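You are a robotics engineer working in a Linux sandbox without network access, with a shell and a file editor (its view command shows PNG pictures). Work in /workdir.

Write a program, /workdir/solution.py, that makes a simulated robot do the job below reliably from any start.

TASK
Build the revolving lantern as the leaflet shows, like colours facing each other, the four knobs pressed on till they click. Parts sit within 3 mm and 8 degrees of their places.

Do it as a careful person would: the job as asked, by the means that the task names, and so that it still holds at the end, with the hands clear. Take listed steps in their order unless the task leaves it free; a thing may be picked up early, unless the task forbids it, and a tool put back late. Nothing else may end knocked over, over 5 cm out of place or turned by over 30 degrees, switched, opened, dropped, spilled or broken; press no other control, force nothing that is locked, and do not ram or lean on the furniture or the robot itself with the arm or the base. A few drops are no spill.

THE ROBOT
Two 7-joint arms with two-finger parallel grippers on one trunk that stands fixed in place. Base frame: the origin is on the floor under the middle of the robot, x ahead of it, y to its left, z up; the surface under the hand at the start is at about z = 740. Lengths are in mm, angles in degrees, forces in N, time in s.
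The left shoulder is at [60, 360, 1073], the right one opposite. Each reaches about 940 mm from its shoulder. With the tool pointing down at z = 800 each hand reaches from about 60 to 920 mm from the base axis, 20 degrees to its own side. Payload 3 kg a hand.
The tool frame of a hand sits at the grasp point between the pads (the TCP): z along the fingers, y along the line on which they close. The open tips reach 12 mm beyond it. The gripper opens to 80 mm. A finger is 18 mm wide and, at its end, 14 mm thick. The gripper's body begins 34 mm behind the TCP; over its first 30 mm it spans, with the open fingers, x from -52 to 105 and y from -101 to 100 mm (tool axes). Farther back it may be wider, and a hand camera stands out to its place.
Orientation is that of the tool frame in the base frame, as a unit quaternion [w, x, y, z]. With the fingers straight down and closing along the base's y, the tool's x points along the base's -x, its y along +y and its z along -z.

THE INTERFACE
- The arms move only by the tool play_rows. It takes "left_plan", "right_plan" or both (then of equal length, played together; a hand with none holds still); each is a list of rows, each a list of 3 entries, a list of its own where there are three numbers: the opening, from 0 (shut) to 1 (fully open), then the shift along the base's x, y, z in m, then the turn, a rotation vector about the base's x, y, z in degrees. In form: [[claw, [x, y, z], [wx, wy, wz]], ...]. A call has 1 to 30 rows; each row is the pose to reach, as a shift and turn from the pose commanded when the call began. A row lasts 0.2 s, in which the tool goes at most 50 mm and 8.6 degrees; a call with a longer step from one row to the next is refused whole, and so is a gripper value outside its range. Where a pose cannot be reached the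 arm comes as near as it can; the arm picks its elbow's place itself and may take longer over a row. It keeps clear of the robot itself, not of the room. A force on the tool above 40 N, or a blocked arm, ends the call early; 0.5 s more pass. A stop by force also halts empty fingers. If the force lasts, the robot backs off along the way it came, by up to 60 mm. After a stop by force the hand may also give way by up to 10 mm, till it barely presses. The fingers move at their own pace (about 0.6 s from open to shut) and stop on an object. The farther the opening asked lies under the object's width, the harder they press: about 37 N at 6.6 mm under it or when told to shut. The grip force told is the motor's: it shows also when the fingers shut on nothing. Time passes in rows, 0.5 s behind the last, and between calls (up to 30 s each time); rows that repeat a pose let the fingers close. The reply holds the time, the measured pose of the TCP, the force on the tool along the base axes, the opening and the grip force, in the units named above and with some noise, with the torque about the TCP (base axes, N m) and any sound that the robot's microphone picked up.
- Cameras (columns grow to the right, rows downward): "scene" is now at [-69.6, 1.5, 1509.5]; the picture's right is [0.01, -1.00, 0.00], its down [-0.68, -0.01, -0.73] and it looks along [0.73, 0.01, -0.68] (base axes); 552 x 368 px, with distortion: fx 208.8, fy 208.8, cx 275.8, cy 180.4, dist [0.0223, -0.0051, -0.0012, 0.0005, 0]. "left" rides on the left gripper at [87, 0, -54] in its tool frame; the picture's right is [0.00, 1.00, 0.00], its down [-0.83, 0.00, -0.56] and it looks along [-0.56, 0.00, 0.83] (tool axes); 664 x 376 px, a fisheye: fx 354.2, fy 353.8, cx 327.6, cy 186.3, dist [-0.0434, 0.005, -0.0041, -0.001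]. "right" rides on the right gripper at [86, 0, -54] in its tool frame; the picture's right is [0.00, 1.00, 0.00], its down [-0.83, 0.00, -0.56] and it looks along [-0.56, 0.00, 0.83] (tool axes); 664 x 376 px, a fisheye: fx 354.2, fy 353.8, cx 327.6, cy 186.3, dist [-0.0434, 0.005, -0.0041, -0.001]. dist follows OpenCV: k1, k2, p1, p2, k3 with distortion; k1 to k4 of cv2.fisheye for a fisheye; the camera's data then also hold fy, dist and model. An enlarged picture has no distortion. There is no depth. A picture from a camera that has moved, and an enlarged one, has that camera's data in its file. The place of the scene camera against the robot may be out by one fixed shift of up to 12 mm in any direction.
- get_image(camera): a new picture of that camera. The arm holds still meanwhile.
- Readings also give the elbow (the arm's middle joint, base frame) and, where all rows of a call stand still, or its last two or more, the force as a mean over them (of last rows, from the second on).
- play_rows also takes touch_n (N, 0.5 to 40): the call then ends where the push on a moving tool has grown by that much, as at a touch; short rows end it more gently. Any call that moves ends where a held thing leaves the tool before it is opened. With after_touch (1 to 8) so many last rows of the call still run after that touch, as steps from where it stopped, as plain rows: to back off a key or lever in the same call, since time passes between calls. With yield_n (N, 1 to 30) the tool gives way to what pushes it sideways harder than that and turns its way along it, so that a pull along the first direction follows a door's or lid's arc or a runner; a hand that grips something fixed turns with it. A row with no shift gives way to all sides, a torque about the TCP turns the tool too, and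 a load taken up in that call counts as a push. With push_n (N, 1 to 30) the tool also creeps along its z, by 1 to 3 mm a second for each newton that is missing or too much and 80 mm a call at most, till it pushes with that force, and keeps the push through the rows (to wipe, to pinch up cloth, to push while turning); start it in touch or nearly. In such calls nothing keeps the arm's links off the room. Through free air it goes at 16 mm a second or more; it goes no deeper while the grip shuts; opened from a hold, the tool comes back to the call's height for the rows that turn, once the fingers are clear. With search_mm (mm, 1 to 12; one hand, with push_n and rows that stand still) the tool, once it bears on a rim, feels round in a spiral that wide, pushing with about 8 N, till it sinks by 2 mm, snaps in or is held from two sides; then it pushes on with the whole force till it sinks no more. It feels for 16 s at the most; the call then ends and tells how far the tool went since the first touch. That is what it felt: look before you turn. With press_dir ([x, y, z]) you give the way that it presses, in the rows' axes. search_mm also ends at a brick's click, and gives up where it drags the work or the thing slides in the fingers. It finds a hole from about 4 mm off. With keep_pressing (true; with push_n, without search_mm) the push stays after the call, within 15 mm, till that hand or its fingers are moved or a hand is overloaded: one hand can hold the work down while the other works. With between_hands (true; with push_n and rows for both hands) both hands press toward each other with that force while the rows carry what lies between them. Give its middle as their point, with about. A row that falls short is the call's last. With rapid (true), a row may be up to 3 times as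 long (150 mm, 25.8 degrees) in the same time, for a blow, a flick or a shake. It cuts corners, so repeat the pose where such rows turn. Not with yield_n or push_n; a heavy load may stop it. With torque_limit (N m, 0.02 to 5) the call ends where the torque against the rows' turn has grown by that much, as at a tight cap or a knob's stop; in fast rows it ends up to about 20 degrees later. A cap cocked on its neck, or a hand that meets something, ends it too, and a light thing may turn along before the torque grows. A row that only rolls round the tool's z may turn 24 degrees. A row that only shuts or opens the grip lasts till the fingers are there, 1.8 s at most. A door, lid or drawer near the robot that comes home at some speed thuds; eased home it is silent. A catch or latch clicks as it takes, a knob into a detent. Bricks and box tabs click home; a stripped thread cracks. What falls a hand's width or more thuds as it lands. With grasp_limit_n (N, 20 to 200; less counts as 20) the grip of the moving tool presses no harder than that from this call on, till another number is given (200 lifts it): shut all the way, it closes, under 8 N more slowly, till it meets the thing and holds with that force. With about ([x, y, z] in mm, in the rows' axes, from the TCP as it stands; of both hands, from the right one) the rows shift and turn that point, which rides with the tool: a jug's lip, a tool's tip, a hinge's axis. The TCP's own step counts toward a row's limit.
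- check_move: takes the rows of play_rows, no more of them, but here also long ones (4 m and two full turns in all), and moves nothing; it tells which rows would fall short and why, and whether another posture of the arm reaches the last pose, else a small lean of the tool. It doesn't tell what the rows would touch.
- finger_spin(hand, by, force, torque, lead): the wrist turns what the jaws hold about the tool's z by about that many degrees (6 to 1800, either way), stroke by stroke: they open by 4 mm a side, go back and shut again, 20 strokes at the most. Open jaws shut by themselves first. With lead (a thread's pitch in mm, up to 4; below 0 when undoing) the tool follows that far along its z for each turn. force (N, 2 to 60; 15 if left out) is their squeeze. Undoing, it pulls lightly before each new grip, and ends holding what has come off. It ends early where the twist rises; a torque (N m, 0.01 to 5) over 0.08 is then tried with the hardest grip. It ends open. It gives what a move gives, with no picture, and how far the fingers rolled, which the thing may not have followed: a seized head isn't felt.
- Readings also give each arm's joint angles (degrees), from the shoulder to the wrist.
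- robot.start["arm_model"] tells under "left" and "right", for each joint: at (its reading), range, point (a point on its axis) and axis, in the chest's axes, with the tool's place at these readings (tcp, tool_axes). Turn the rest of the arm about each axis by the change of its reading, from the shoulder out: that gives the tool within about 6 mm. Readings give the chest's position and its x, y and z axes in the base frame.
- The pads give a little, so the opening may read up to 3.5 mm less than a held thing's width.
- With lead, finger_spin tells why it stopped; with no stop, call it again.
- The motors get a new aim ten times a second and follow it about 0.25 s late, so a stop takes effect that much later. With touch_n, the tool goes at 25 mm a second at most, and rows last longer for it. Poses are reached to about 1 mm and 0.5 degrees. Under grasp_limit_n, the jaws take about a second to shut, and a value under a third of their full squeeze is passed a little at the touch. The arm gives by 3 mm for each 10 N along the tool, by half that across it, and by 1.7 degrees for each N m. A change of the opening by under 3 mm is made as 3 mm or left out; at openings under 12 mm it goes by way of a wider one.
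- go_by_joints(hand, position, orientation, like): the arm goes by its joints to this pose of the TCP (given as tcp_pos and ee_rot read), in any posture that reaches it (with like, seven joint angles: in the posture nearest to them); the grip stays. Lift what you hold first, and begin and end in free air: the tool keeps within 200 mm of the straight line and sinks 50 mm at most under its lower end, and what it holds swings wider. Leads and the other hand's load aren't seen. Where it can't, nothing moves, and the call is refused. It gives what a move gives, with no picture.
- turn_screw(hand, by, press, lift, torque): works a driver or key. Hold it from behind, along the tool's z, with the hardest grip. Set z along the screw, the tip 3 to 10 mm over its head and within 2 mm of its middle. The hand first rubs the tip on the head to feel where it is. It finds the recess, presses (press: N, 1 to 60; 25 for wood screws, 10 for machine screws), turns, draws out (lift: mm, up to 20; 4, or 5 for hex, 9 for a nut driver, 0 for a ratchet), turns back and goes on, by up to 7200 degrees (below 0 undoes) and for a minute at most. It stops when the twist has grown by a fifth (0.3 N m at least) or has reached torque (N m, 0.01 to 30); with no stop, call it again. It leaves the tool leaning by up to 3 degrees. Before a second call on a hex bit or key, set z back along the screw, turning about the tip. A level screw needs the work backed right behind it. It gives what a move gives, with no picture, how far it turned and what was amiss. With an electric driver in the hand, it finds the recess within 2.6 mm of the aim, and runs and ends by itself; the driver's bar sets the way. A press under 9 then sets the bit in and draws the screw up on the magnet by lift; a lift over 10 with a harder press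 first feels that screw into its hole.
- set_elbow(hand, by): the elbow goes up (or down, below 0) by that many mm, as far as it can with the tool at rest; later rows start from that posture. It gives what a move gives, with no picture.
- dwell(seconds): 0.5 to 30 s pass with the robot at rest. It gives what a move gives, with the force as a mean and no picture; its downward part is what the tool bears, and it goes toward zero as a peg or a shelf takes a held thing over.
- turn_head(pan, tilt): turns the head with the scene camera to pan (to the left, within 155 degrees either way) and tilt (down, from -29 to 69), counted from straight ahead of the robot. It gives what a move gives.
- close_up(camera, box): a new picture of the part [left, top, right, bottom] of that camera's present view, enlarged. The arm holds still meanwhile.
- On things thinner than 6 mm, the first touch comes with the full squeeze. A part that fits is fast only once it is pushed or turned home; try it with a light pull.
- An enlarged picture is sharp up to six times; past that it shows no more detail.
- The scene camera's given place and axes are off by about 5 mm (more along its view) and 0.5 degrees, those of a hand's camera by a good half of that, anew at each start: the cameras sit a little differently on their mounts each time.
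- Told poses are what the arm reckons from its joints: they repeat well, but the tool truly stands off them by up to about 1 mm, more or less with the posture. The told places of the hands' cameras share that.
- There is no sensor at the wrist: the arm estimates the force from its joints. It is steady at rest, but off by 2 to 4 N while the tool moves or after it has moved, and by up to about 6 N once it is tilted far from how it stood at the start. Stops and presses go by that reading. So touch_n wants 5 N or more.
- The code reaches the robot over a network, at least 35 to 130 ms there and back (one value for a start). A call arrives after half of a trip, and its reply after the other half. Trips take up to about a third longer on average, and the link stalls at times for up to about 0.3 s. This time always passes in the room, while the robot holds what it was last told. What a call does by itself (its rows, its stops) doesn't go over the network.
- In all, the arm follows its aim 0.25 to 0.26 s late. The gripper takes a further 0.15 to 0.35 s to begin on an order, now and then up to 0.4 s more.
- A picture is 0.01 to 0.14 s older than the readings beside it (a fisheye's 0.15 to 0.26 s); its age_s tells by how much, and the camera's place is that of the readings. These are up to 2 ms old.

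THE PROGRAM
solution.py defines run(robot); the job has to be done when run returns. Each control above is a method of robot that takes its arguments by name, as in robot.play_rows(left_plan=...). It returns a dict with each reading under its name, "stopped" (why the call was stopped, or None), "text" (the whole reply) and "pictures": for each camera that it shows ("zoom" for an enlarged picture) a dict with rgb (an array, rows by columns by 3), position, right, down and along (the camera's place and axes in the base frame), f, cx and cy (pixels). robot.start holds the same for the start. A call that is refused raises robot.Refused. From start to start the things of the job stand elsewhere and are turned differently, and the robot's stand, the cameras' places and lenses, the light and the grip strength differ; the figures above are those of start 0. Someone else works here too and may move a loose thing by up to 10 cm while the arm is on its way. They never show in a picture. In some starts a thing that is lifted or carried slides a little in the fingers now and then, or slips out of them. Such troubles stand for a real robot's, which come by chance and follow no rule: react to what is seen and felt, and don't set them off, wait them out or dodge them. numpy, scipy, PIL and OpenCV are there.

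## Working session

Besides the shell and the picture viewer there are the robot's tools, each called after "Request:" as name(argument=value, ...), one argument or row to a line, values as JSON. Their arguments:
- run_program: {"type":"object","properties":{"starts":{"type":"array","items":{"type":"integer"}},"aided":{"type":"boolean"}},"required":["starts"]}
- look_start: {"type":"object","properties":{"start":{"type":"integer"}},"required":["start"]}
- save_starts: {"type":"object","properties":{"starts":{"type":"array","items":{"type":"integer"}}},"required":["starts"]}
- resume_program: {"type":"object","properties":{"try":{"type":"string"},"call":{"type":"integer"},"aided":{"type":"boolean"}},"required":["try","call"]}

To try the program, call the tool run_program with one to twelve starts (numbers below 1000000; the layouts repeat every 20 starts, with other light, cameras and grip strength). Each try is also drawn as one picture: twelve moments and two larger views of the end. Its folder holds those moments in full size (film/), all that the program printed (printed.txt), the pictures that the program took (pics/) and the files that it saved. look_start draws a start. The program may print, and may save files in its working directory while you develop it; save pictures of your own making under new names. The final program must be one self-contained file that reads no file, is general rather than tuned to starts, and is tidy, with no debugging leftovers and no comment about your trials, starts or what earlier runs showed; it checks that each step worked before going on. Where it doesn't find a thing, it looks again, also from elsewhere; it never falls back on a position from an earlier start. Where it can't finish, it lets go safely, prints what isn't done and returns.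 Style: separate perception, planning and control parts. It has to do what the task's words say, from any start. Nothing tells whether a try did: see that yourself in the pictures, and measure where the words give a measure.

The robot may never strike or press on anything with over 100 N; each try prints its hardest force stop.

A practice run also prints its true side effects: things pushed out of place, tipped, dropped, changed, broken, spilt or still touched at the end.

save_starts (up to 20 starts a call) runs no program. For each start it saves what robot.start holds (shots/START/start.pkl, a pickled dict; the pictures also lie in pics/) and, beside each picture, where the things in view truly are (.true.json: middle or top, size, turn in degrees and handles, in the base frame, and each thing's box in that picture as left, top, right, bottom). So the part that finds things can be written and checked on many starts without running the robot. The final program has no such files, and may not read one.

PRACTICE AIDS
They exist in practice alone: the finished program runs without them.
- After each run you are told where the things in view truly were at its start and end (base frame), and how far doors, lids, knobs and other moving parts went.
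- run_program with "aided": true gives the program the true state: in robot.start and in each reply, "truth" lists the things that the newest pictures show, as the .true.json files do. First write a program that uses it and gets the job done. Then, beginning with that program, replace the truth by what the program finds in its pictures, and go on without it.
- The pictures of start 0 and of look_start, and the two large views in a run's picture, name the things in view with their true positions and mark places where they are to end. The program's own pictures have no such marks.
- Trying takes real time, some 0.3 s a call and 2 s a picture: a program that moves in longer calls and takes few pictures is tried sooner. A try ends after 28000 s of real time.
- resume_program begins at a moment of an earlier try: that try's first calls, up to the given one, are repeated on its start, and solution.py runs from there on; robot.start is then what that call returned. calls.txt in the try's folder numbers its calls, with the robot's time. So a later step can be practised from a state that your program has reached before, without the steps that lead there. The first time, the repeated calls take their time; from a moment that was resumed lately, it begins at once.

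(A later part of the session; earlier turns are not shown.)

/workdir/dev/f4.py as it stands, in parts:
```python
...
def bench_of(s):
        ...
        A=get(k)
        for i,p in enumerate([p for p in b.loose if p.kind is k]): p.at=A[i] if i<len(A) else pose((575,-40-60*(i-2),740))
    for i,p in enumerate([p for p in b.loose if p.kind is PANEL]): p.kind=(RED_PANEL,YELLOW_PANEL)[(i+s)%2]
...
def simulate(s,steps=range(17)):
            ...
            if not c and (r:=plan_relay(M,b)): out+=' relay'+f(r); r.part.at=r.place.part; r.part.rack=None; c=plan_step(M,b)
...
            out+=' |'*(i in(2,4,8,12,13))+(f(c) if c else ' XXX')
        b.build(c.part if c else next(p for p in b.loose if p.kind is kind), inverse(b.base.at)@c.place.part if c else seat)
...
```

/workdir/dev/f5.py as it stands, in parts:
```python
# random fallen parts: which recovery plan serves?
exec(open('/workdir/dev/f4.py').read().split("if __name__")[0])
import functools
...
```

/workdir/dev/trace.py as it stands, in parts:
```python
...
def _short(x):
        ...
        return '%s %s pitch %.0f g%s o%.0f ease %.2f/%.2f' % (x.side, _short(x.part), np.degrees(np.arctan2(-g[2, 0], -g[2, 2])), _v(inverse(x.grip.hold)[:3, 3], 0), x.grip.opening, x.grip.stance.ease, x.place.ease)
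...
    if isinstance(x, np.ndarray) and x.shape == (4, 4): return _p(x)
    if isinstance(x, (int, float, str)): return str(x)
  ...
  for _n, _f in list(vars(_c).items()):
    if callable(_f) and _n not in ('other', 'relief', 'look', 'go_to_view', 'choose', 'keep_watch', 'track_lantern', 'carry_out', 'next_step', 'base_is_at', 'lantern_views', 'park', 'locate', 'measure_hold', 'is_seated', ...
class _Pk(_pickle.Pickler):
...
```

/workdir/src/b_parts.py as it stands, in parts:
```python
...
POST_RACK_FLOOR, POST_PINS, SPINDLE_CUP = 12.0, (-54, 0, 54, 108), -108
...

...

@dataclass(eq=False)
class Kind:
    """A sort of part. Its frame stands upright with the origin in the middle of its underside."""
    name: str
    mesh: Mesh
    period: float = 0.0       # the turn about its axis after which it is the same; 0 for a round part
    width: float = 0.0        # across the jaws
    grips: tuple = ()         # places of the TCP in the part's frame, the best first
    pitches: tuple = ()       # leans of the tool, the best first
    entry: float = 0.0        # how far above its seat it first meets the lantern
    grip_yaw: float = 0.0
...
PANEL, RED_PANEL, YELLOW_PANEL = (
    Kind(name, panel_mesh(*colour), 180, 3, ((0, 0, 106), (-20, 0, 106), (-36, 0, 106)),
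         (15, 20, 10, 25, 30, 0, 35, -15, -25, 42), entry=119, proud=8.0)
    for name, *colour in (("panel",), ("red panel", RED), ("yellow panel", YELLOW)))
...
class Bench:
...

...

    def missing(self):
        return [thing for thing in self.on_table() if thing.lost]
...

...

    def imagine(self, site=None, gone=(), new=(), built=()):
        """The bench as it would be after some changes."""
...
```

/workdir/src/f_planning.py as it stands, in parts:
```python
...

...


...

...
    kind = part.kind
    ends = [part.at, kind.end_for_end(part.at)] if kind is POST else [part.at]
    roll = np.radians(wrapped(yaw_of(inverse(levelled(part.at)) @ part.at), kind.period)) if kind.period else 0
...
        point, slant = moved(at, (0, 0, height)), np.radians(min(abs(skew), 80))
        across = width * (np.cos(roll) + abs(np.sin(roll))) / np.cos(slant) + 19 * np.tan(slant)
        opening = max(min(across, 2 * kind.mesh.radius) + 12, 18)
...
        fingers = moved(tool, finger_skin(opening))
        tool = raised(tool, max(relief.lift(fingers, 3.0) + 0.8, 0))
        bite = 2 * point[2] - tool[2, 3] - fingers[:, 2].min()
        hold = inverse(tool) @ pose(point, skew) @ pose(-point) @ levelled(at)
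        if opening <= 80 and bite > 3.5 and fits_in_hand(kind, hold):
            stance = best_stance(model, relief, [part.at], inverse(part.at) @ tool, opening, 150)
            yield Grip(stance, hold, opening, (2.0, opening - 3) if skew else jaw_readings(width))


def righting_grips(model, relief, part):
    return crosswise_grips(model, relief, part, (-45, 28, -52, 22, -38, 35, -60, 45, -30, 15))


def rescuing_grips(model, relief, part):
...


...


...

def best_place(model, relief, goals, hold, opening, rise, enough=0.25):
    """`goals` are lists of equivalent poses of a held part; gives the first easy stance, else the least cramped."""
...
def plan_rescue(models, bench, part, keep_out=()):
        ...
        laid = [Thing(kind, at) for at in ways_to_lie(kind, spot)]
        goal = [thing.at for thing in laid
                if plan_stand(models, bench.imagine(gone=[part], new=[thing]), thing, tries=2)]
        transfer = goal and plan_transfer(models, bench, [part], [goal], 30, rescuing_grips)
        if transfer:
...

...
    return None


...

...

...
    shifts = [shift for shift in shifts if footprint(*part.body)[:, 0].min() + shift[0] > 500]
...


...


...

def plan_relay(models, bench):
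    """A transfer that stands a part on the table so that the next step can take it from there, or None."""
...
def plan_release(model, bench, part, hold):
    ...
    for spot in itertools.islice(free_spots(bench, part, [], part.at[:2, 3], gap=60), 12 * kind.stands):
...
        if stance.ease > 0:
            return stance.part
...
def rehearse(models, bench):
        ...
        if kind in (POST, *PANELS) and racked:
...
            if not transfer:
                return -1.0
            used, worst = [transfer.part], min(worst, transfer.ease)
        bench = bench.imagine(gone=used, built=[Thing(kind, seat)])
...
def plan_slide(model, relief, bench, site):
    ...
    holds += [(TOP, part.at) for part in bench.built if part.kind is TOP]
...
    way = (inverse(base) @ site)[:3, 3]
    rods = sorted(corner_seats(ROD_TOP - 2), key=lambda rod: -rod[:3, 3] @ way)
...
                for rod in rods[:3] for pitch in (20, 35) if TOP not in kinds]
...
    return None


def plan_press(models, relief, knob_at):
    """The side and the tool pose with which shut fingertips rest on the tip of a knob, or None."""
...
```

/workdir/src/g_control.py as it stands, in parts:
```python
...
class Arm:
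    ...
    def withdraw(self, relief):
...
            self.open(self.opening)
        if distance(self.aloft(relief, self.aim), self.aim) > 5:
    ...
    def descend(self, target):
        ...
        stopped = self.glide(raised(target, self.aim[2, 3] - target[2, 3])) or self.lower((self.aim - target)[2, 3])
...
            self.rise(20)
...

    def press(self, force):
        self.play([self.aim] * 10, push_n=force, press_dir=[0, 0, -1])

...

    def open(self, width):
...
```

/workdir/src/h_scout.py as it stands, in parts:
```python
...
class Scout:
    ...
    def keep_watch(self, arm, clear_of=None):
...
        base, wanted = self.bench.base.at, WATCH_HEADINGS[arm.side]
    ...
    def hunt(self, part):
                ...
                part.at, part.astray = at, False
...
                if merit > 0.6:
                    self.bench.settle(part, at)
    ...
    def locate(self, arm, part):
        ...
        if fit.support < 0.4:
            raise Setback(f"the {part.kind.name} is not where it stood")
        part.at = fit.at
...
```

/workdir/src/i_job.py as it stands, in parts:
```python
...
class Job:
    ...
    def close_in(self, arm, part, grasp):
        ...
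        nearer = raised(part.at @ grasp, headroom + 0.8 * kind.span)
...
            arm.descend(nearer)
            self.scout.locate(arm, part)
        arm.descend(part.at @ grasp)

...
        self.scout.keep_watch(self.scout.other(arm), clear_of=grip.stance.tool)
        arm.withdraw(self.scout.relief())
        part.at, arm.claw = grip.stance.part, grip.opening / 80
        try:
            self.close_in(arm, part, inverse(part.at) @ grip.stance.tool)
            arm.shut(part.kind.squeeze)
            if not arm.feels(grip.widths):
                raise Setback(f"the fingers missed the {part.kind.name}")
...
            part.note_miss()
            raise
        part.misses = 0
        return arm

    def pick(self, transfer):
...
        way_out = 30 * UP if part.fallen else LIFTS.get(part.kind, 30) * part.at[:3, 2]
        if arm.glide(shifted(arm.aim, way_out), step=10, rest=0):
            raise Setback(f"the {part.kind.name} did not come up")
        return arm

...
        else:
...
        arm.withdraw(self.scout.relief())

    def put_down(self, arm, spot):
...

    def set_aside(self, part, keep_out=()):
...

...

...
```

```bash
cd /workdir
cat > /tmp/ed.py <<'E'
def sub(f,a,b):
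    f='/workdir/src/'+[x for x in __import__('os').listdir('/workdir/src') if x.startswith(f+'_')][0]
    t=open(f).read(); assert t.count(a)==1,(f,t.count(a),a); open(f,'w').write(t.replace(a,b))
def between(f,a,z,b):
    f='/workdir/src/'+[x for x in __import__('os').listdir('/workdir/src') if x.startswith(f+'_')][0]
    t=open(f).read(); assert t.count(a)==1,(f,t.count(a),a); i=t.index(a); k=t.index(z,i+1); open(f,'w').write(t[:i]+b+t[k:])
E
python3 - <<'E'
exec(open('/tmp/ed.py').read())
# ---- parts
sub('b','''180, 3, ((0, 0, 106), (-20, 0, 106)),
         (15, 20, 10, 25, 30, 0, 35, -15, -25), entry=119''','''180, 3, ((0, 0, 106), (-20, 0, 106), (-36, 0, 106)),
         (15, 20, 10, 25, 30, 0, 35, -15, -25, 42), entry=119''')
sub('b','''    def missing(self):''','''    def clutter_top(self):
        """How high the loose parts outside the racks reach."""
        return max([part.top for part in self.at_rest() if not part.rack] + [TABLE_Z + KNOB.height])

    def missing(self):''')
# ---- planning
between('f','def crosswise_grips','@dataclass\nclass Transfer','''def crosswise_grips(model, relief, part, pitches, skews=(0,), asides=(0,)):
    """Grips across a fallen part, in another order after each miss. Jaws that come askew turn it square."""
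    kind = part.kind
    ends = [part.at, kind.end_for_end(part.at)] if kind is POST else [part.at]
    roll = np.radians(wrapped(yaw_of(inverse(levelled(part.at)) @ part.at), kind.period)) if kind.period else 0
    for aside, skew, (height, width), pitch, at, facing in itertools.product(
            asides, skews, kind.stations, np.roll(pitches, -part.misses), ends, (0, 180)):
        point, slant = moved(at, (0, 0, height)), np.radians(min(abs(skew), 80))
        across = width * (np.cos(roll) + abs(np.sin(roll))) / np.cos(slant) + 19 * np.tan(slant)
        opening = max(min(across, 2 * kind.mesh.radius) + 12, 18)
        tool = pose(point, bearing_of(at[:3, 2]) + facing + skew) @ pose((aside, 0, 0), axes=tool_axes(0, pitch))
        fingers = moved(tool, finger_skin(opening))
        tool = raised(tool, max(relief.lift(fingers, 3.0) + 0.8, 0))
        bite = 2 * point[2] - tool[2, 3] - fingers[:, 2].min()
        hold = inverse(tool) @ pose(point, skew) @ pose(-point) @ levelled(at)
        if opening <= 80 and bite > 3.5 and fits_in_hand(kind, hold):
            stance = best_stance(model, relief, [part.at], inverse(part.at) @ tool, opening, 150)
            yield Grip(stance, hold, opening, (2.0, opening - 3) if skew else jaw_readings(width))


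def righting_grips(model, relief, part):
    return crosswise_grips(model, relief, part, (-45, 28, -52, 22, -38, 35, -60, 45, -30, 15))


def rescuing_grips(model, relief, part):
    pitches, skews = (0, 20, -20, -42), (0, 25, -25, 48, -48)
    if part.kind.height > 40:
        return crosswise_grips(model, relief, part, pitches + (28, -55), skews)
    return crosswise_grips(model, relief, part, pitches, skews + (70, -70, 90), asides=(0, -4, 4, -8, 8))


def fingertip_grips(model, relief, part):
    """Shut fingertips poised just above a fallen part, to bear on it."""
    for (height, width), pitch in itertools.product(part.kind.stations[::-1], (0, 15, 26, -20, -35, -50)):
        crown = moved(part.at, (0, 0, height)) + (width / 2 + POISE) * UP
        for yaw in bearing_of(part.at[:3, 2]) + np.arange(0, 360, 30) if width > 10 else ():
            tool = pose(crown, axes=tool_axes(yaw, pitch)) @ pose((-9 * np.sign(pitch), 0, -FINGER_TIP))
            hold = inverse(tool) @ part.at
            yield Grip(best_stance(model, relief, [part.at], inverse(hold), 0, 150), hold, 0.0, (-1.0, 2.0))


''')
sub('f','FINGER_TIP = 12.0\n','FINGER_TIP, POISE = 12.0, 5.0\n')
sub('f','''def best_place(''','''@dataclass
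class Drag:
    """How one hand shifts a part without lifting it."""
    side: str
    part: Thing
    grip: Grip
    shift: np.ndarray


def best_place(''')
between('f','''        goal = [thing.at for thing in laid''','''        transfer = goal and''','''        goal = [thing.at for thing in laid
                if plan_stand(models, bench.imagine(gone=[part], new=[thing]), thing, tries=2)]
''')
sub('f','''def plan_relay(''','''def plan_drag(models, bench, part, shifts, grips):
    """The first of these shifts that sweeps nothing else along and that a hand can follow with a grip; or None."""
    relief, now = Relief(bench.bodies(without=part)), footprint(*part.body)
    others = [footprint(*thing.body) for thing in [bench.base] + bench.fixtures + bench.at_rest()
              if thing not in (part, part.rack)]
    usable = [(model, grip) for model in models for grip in grips(model, relief, part) if grip.stance.ease > 0.1]
    for shift in shifts:
        swept = cv2.convexHull(np.concatenate([now, now + shift[:2]]).astype(np.float32))[:, 0]
        if all(gap_between(swept, other) > min(4, gap_between(now, other) - 1) for other in others):
            for model, grip in sorted(usable, key=lambda pair: -round(pair[1].stance.ease * 2))[:12]:
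                if all(best_stance(model, relief, [shifted(part.at, share * shift)], inverse(grip.hold), grip.opening,
                                   40).ease > 0 for share in (0.25, 0.5, 0.75, 1)):
                    return Drag(model.side, part, grip, shift)
    return None


def plan_drag_out(models, bench, part):
    """A drag that brings a fallen part more into the open; a round one is only drawn along its axis."""
    base, others = footprint(*bench.base.body), [footprint(*body) for body in bench.surroundings(part)]

    def merit(shift):
        outline = footprint(part.kind.mesh, shifted(part.at, shift))
        room = min(gap_between(outline, base), 110) + min(30, *[gap_between(outline, other) for other in others])
        out_of_place = max(outline[:, 0].mean() - 740, 0) + 5 * max(540 - outline[:, 0].min(), 0)
        return room - out_of_place - 0.3 * np.linalg.norm(shift)

    bearings = bearing_of(part.at[:3, 2]) + np.arange(0, 360, 15 if part.kind.period else 180)
    shifts = [moved(pose(yaw=bearing), (length, 0, 0)) for bearing in bearings for length in (30, 60, 100, 150)]
    shifts = [shift for shift in shifts if moved(part.at, part.kind.mesh.corners + 0)[:, 0].min() + shift[0] > 500]
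    return plan_drag(models, bench, part, sorted(shifts, key=merit, reverse=True), fingertip_grips)


def drawn_out(panel):
    """The panel as it would stand if it were drawn along its slot toward the robot."""
    along = -panel.rack.at[:3, 0] * np.sign(panel.rack.at[0, 0])
    way = PANEL_OVERHANG - (panel.at - panel.rack.at)[:3, 3] @ along
    return Thing(panel.kind, shifted(panel.at, way * along), rack=panel.rack)


def plan_draw_panel(models, bench):
    """A drag that brings a far panel within reach of the next step, or None."""
    for panel in [part for part in bench.at_rest() if part.kind is bench.due()[0] and part.kind in PANELS and part.rack]:
        nearer = drawn_out(panel)
        if plan_step(models, bench.imagine(gone=[panel], new=[nearer])):
            return plan_drag(models, bench, panel, [(nearer.at - panel.at)[:3, 3]], upright_grips)
    return None


def plan_relay(''')
sub('f','moved(part.at, part.kind.mesh.corners + 0)[:, 0].min() + shift[0] > 500','footprint(*part.body)[:, 0].min() + shift[0] > 500')
sub('b','PANEL_RACK_FLOOR, PANEL_SLOTS = 10.0, (-72, -24, 24, 72)','PANEL_RACK_FLOOR, PANEL_SLOTS, PANEL_OVERHANG = 10.0, (-72, -24, 24, 72), 30.0')
sub('f','''        stance = best_place(model, relief, ways_to_stand(kind, spot) + [ways_to_lie(kind, spot)], hold, kind.opening, 30)
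''','''        goals = ways_to_stand(kind, spot) + [ways_to_lie(kind, spot)]
        stance = best_place(model, relief, goals, hold, kind.opening, 30)
''')
sub('f','''            transfer = plan_transfer(models, bench, racked, [likenesses(kind, bench.base.at @ seat)], kind.entry + 12)
            if not transfer:
                return -1.0
''','''            goals = [likenesses(kind, bench.base.at @ seat)]
            transfer = plan_transfer(models, bench, racked, goals, kind.entry + 12)
            if not transfer and kind in PANELS:
                nearer = [drawn_out(panel) for panel in racked]
                bench = bench.imagine(gone=racked, new=nearer)
                transfer = plan_transfer(models, bench, nearer, goals, kind.entry + 12)
            if not transfer:
                return -1.0
''')
between('f','''    handles = [(like @ grasp_of''','def plan_press','''    handles = [([like @ grasp_of(kind, kind.grips[0], pitch) for like in likenesses(kind, at)], kind.width)
               for kind, at in holds for pitch in kind.pitches]
    way = (inverse(base) @ site)[:3, 3]
    rods = sorted(corner_seats(ROD_TOP - 2), key=lambda rod: -rod[:3, 3] @ way)
    handles += [([rod @ pose(axes=tool_axes(model.bearing(base) - yaw_of(base), pitch))], 6.0)
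                for rod in rods[:3] for pitch in (20, 35) if TOP not in kinds]
    for grasps, width in handles:
        eases = [min(best_stance(model, relief, [base], grasp, width + 10, 60).ease,
                     model.solve([site @ grasp])[1][0] / 18) for grasp in grasps]
        if max(eases) > 0.1:
            return grasps[np.argmax(eases)], width
    return None


''')
# ---- control
sub('g','''        if not self.part and self.claw == 0:
''','''        if not self.part and self.claw == 0 and self.width > 1:
''')
sub('g','''"""Opens empty fingers a little and rises straight out from among the things."""''','''"""Lets go of what it does not carry and rises straight out from among the things."""''')
sub('g','''        if stopped and distance(self.tool, target) > 2.5:''','''        if distance(self.tool, target) > (2.5 if stopped else 4):''')
sub('g','''    def press(self, force):
        self.play([self.aim] * 10, push_n=force, press_dir=[0, 0, -1])
''','''    def press(self, force):
        self.play([self.aim] * 10, push_n=force, press_dir=[0, 0, -1])

    def wipe(self, shift, force=6.0):
        """Moves along while bearing down."""
        self.play(paced([self.aim, shifted(self.aim, shift)], step=6), push_n=force, press_dir=[0, 0, -1])
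''')
# ---- scout
sub('h','''            part.note_miss()
            raise Setback(f"the {part.kind.name} is not where it stood")''','''            raise Setback(f"the {part.kind.name} is not where it stood")''')
sub('h','''"""Posts an idle hand where its camera overlooks the lantern cornerwise, unless the other hand needs the room."""''','''"""Posts an idle hand where its camera overlooks the lantern cornerwise, if that is out of the way."""''')
sub('h','''                views = self.views_round(arm, moved(at, mesh.centre), 210 + mesh.radius, 30 + mesh.radius, part) or views
                at, merit = Hunt(views, self.bench, part).near(at)
''','''                close = self.views_round(arm, moved(at, mesh.centre), 210 + mesh.radius, 30 + mesh.radius, part)
                at, merit = Hunt(close or views, self.bench, part).near(at)
''')
# ---- job
between('i','''        if kind not in PANELS and arm.tool[2, 3] > nearer''','''    def put_down''','''        in_view = kind not in PANELS and distance(in_sight(mount, nearer, middle), nearer) < 25
        if in_view and arm.tool[2, 3] > nearer[2, 3] + 40:
            arm.descend(nearer)
            self.scout.locate(arm, part)
        arm.descend(part.at @ grasp)

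    def take_hold(self, plan):
        arm, part, grip = self.arms[plan.side], plan.part, plan.grip
        self.scout.keep_watch(self.scout.other(arm), clear_of=grip.stance.tool)
        arm.withdraw(self.scout.relief())
        part.at, arm.claw = grip.stance.part, grip.opening / 80
        try:
            self.close_in(arm, part, inverse(part.at) @ grip.stance.tool)
            arm.shut(part.kind.squeeze)
            if not arm.feels(grip.widths):
                raise Setback(f"the fingers missed the {part.kind.name}")
        except Setback:
            part.note_miss()
            raise
        part.misses = 0
        return arm

    def pick(self, transfer):
        arm, part = self.take_hold(transfer), transfer.part
        arm.take_load(part, transfer.grip.hold)
        way_out = 30 * UP if part.fallen else LIFTS.get(part.kind, 30) * part.at[:3, 2]
        if arm.glide(shifted(arm.aim, way_out), step=10, rest=0):
            raise Setback(f"the {part.kind.name} did not come up")
        return arm

    def drag(self, plan):
        """Shifts a part along: pinched between the fingers, or under their shut tips."""
        arm, part = self.take_hold(plan), plan.part
        if plan.grip.opening:
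            arm.glide(shifted(arm.aim, plan.shift), step=6)
        else:
            arm.sink(arm.tool[2, 3] - POISE, -POISE, POISE, careful=[(POISE, -POISE)])
            arm.wipe(plan.shift)
        part.at, part.astray = shifted(part.at, plan.shift), part.fallen
        arm.withdraw(self.scout.relief())

''')
sub('i','''        self.scout.keep_watch(self.scout.other(arm), clear_of=target)
        arm.travel''','''        self.scout.keep_watch(self.scout.other(arm), clear_of=target)
        relief.cruise = self.bench.clutter_top() + 10 - SLIDE_ALLOWANCE
        arm.travel''')
sub('i','''"""Sets the held part down by touch. Unless it was taken and left upright, it is looked for afterwards."""''','''"""Carries the held part low and sets it down by touch. If it may not stand, it is looked for afterwards."""''')
between('i','''    def set_aside''','''    # ---- bringing the base''','''    def set_aside(self, part, keep_out=()):
        """Stands a part on a free spot; one that has fallen among other things is first brought into the open."""
        models, bench = self.free_models(), self.bench
        elusive = part.fallen and part.misses % 3 == 2
        if not elusive and (transfer := plan_stand(models, bench, part, keep_out)):
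            self.carry(transfer)
        elif not elusive and part.fallen and (transfer := plan_rescue(models, bench, part, keep_out)):
            self.carry(transfer)
        elif part.fallen and (drag := plan_drag_out(models, bench, part)):
            self.drag(drag)
        else:
            part.note_miss()
            raise Setback(f"the {part.kind.name} cannot be stood on a free spot")

''')
sub('i','''        arm.descend(base.at @ grasp)
        arm.shut()
''','''        arm.descend(base.at @ grasp)
        arm.shut(20.0)
''')
sub('i','''        elif fallen:
''','''        elif drag := plan_draw_panel(self.models, self.bench):
            self.drag(drag)
        elif fallen:
''')
sub('i','''            scout.hunt(strays[0])
''','''            scout.hunt(strays[0])
            bench.doubt_wheel(strays[0])
''')
sub('b','''    def imagine(''','''    def doubt_wheel(self, stray):
        """A part that has fallen over near the open lantern may have struck the wheel on its way."""
        if stray.fallen and distance(stray.at, self.base.at) < 250 and self.due()[0] is POST:
            for part in self.built:
                part.checked &= part.kind is not WHEEL

    def imagine(''')
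E
sed -i "s/plan_drag(M,b,part)/plan_drag_out(M,b,part)/; s/'plan_drag' in globals() and //" dev/f5.py
python3 - <<'E'
t=open('/workdir/dev/f4.py').read()
t=t.replace("            out+=' |'*","            if not c and (r:=plan_draw_panel(M,b)): out+=' draw'; r.part.at=shifted(r.part.at,r.shift); c=plan_step(M,b)\n            out+=' |'*")
t=t.replace("pose((560,-60+50*i,740))","pose((575,-40-60*(i-2),740))")
open('/workdir/dev/f4.py','w').write(t)
t=open('/workdir/dev/trace.py').read()
t=t.replace("    if isinstance(x, np.ndarray) and x.shape","    if isinstance(x, Drag): return '%s %s %s o%.0f shift %s' % (x.side, _short(x.part), _p(x.grip.stance.tool), x.grip.opening, _v(x.shift))\n    if isinstance(x, (np.floating, float)): return '%.0f' % x\n    if isinstance(x, np.ndarray) and x.shape").replace("'close_in')","'close_in', 'take_hold')")
open('/workdir/dev/trace.py','w').write(t)
E
./build.sh; awk 'length>120{print FILENAME": "FNR}' src/*.py; export OMP_NUM_THREADS=1; time python3 dev/f4.py "range(17)"; time python3 dev/f5.py P "[34,68,77]";  python3 dev/f5.py S "[5,6,8,14,18,20,24,50,51,52,55,59,61,63]"
```

```text
2704 solution.py
src/f_planning.py: 407
 0 1s (743,8,0)->(717,8) w22 k l4:.3 l4:.3 | l15 l0 | l20 l-35:.5 l20:.6 l25:.6 | r25:.7 r15:.9 r20:.9 r15 | r0:.9 | l0:.6 r0:.7 l0 r0
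 1 1s (721,43,5)->(708,17) w22 k l4:.3 l4:.3 | l20:.6 l0 | l20:.6 l-25:.5 l20:.6 l20 | r25:.6 r15:.9 r15 r15 | r0:.9 | l0 r10 l0 r0
 2 1s (741,18,-22)->(741,-8) w22  l4:.3 l4:.3 | l25:.1 l0 | l-25:.5 l-25:.5 l20:.6 l20 | r15:.7 r15 r20:.7 r15 | r0 | r27:.4 r0 l0 l0
 3 4s (765,55,9)->(700,16) w6 kkk l4:.3 l4:.2 | l15 l0 | l20:.7 l-35:.8 l20 l20 | r30:.4 r15:.9 r20:.7 r15 | r0:.9 | l0 r0:.7 l0 r0
 4 1s (787,81,-3)->(722,29) w22 kk l4:.3 l4:.3 | l15 l0 | l20:.9 l-35:.9 l20:.6 l20 | r30:.5 r15 r15 r15 | r0 | l0:.8 r10 l0 r0
 5 1s (793,68,14)->(689,16) w22 k l4:.3 l4:.1 | l20:.6 l0 | l20:.6 l15:.6 l20 l20 | r20:.5 r15:.9 r15 r15:.6 | r0:.9 | l0:.5 r0:.8 l0 r0:.6
 6 1s (721,20,-9)->(721,20) w22  l4:.3 l4:.3 | l20:.6 l0 | l30:.6 l-25:.5 l20:.6 l20 | r20:.7 r15 r15 r15 | r0 | l20:.6 r0:.9 l0 r0
 7 1s (741,77,9)->(702,12) w6 k l4:.3 r4:.3 | l15 l0 | l20:.6 l-25:.9 l20 l20 | r25:.6 r15:.9 r15 r15 | r0:.9 | l0 r0:.7 l0 r0
 8 18s (754,81,6)->(689,55) w6 kk l4:.3 l4:.3 | l15 l0 | l20:.6 l15:.6 l20:.7 l20 | r25:.6 r15:.9 r15 r35:.1 | r0:.9 | l0 r0:.6 l0 r0
 9 1s (781,27,18)->(690,1) w22 kk l4:.3 l4:.1 | l20:.6 l0 | l20:.6 l-35:.5 l20 l20 | r25:.5 r15:.9 r15 r15 | r0 | l0 r0:.8 l0:.6 r0
10 1s (745,20,-6)->(719,7) w22 k l4:.3 l4:.3 | l25:.6 l0 | l20:.6 l-25:.5 l20:.6 l20 | r20:.8 r15 r15 r15 | r0 | l0:.5 r0:.6 l0 r0
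11 1s (740,22,-36)->(714,9) w22 k l4:.3 l4:.3 | l15 l0 | l15:.5 l15:.5 l20 l20 | r15 r15 r25:.5 r15 | r0 | l10:.7 r0 l0 r0
12 2s (795,65,-13)->(717,65) w22 tkk l4:.3 l4:.3 | l15 l0 | l20:.5 l15:.6 l20 l20 | r25:.8 r15 r25:.7 r-15:.9 | r0:.6 | l0:.6 r0:.6 l0 r0
13 2s (795,65,-16)->(743,26) w22 k l4:.3 l4:.3 | l15 l0 | l-25:.5 l-25:.5 l20:.6 l20:.5 | r25:.7 r-15:.5 r25:.7 r15 | r10 | l10:.7 r10 l0 r0
14 1s (767,14,15)->(702,-12) w22 k l4:.3 l4:.1 | l25:.2 l0 | l20:.6 l-35:.5 l20:.7 l20 | r25:.5 r15:.9 r15 r15 | r0 | l0 r0:.7 l0 r0
15 18s (715,47,3)->(715,8) w22 k l4:.3 l4:.3 | l15 l0 | l20:.7 l-35:.7 l20 l20 | r25:.6 r35:.1 r20:.6 r15 | r0:.9 | l0 r0:.6 l0 r0
16 1s (798,51,-27)->(746,-14) w6  l4:.3 l4:.3 | l15 l0:.9 | l-25:.5 l-25:.5 l20 l20 | r15:.9 r15 r25:.7 r15 | r0 | r27:.4 r0 l0 r0
17 2s (753,12,-6)->(727,-1) w22 k l4:.3 l4:.3 relay l40:.9 | l15 l0:.6 | l15:.6 l-25:.5 l20:.6 l20 | r20:.6 r-15:.5 r15 r15 | r0 | l10 r0:.8 l0 r0
18 1s (789,60,19)->(672,34) w22 kk l4:.3 relay l4 r4:.3 | l15 l0 | l20:.8 l15:.6 l20 l20 | r20:.5 r15:.9 r35:.3 r15 | r0 | l0:.6 r0:.8 l0 r0
19 1s (751,20,32)->(660,20) w22 kk l4:.3 l4:.3 | l15 l0 | l20:.6 l15:.6 l20:.6 l20 | r15:.5 r15:.9 r15 r15 | r0 | l0 r10 l0 l0
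P {'stand': (0, '0s'), 'rescue': (0, '0s'), 'drag': (2, '10s'), 'NONE': (1, '10s')}
   77:66/27(898,73,115)
S {'stand': (0, '0s'), 'rescue': (1, '28s'), 'drag': (5, '4s'), 'NONE': (8, '5s')}
   5:152/12(942,244,84) 6:55/39(883,29,135) 8:150/15(923,256,93) 18:121/40(909,124,-95) 24:14/66(814,134,-178) 51:2/59(857,12,20) 55:159/2(917,225,-143) 63:16/35(878,93,-178)
real	0m56.873s
user	1m47.656s
sys	0m3.422s

real	0m48.973s
user	0m48.350s
sys	0m0.616s
```

```bash
cd /workdir; wc -l src/*; awk 'length>120{print FILENAME": "FNR}' src/*.py; ls runs | tail -20
```

```text
   170 src/a_geometry.py
   330 src/b_parts.py
   259 src/c_vision.py
   273 src/d_survey.py
   194 src/e_cameras.py
   621 src/f_planning.py
   182 src/g_control.py
   229 src/h_scout.py
   329 src/i_job.py
  2587 total
src/f_planning.py: 407
023_start14
023_start15
023_start16
023_start17
023_start18
023_start19
023_start20
023_start5
023_start6
023_start7
024_start14
024_start15
024_start16
024_start20
024_start6
024_start7
025_start15
026_start6
027_start6
028_start6
```

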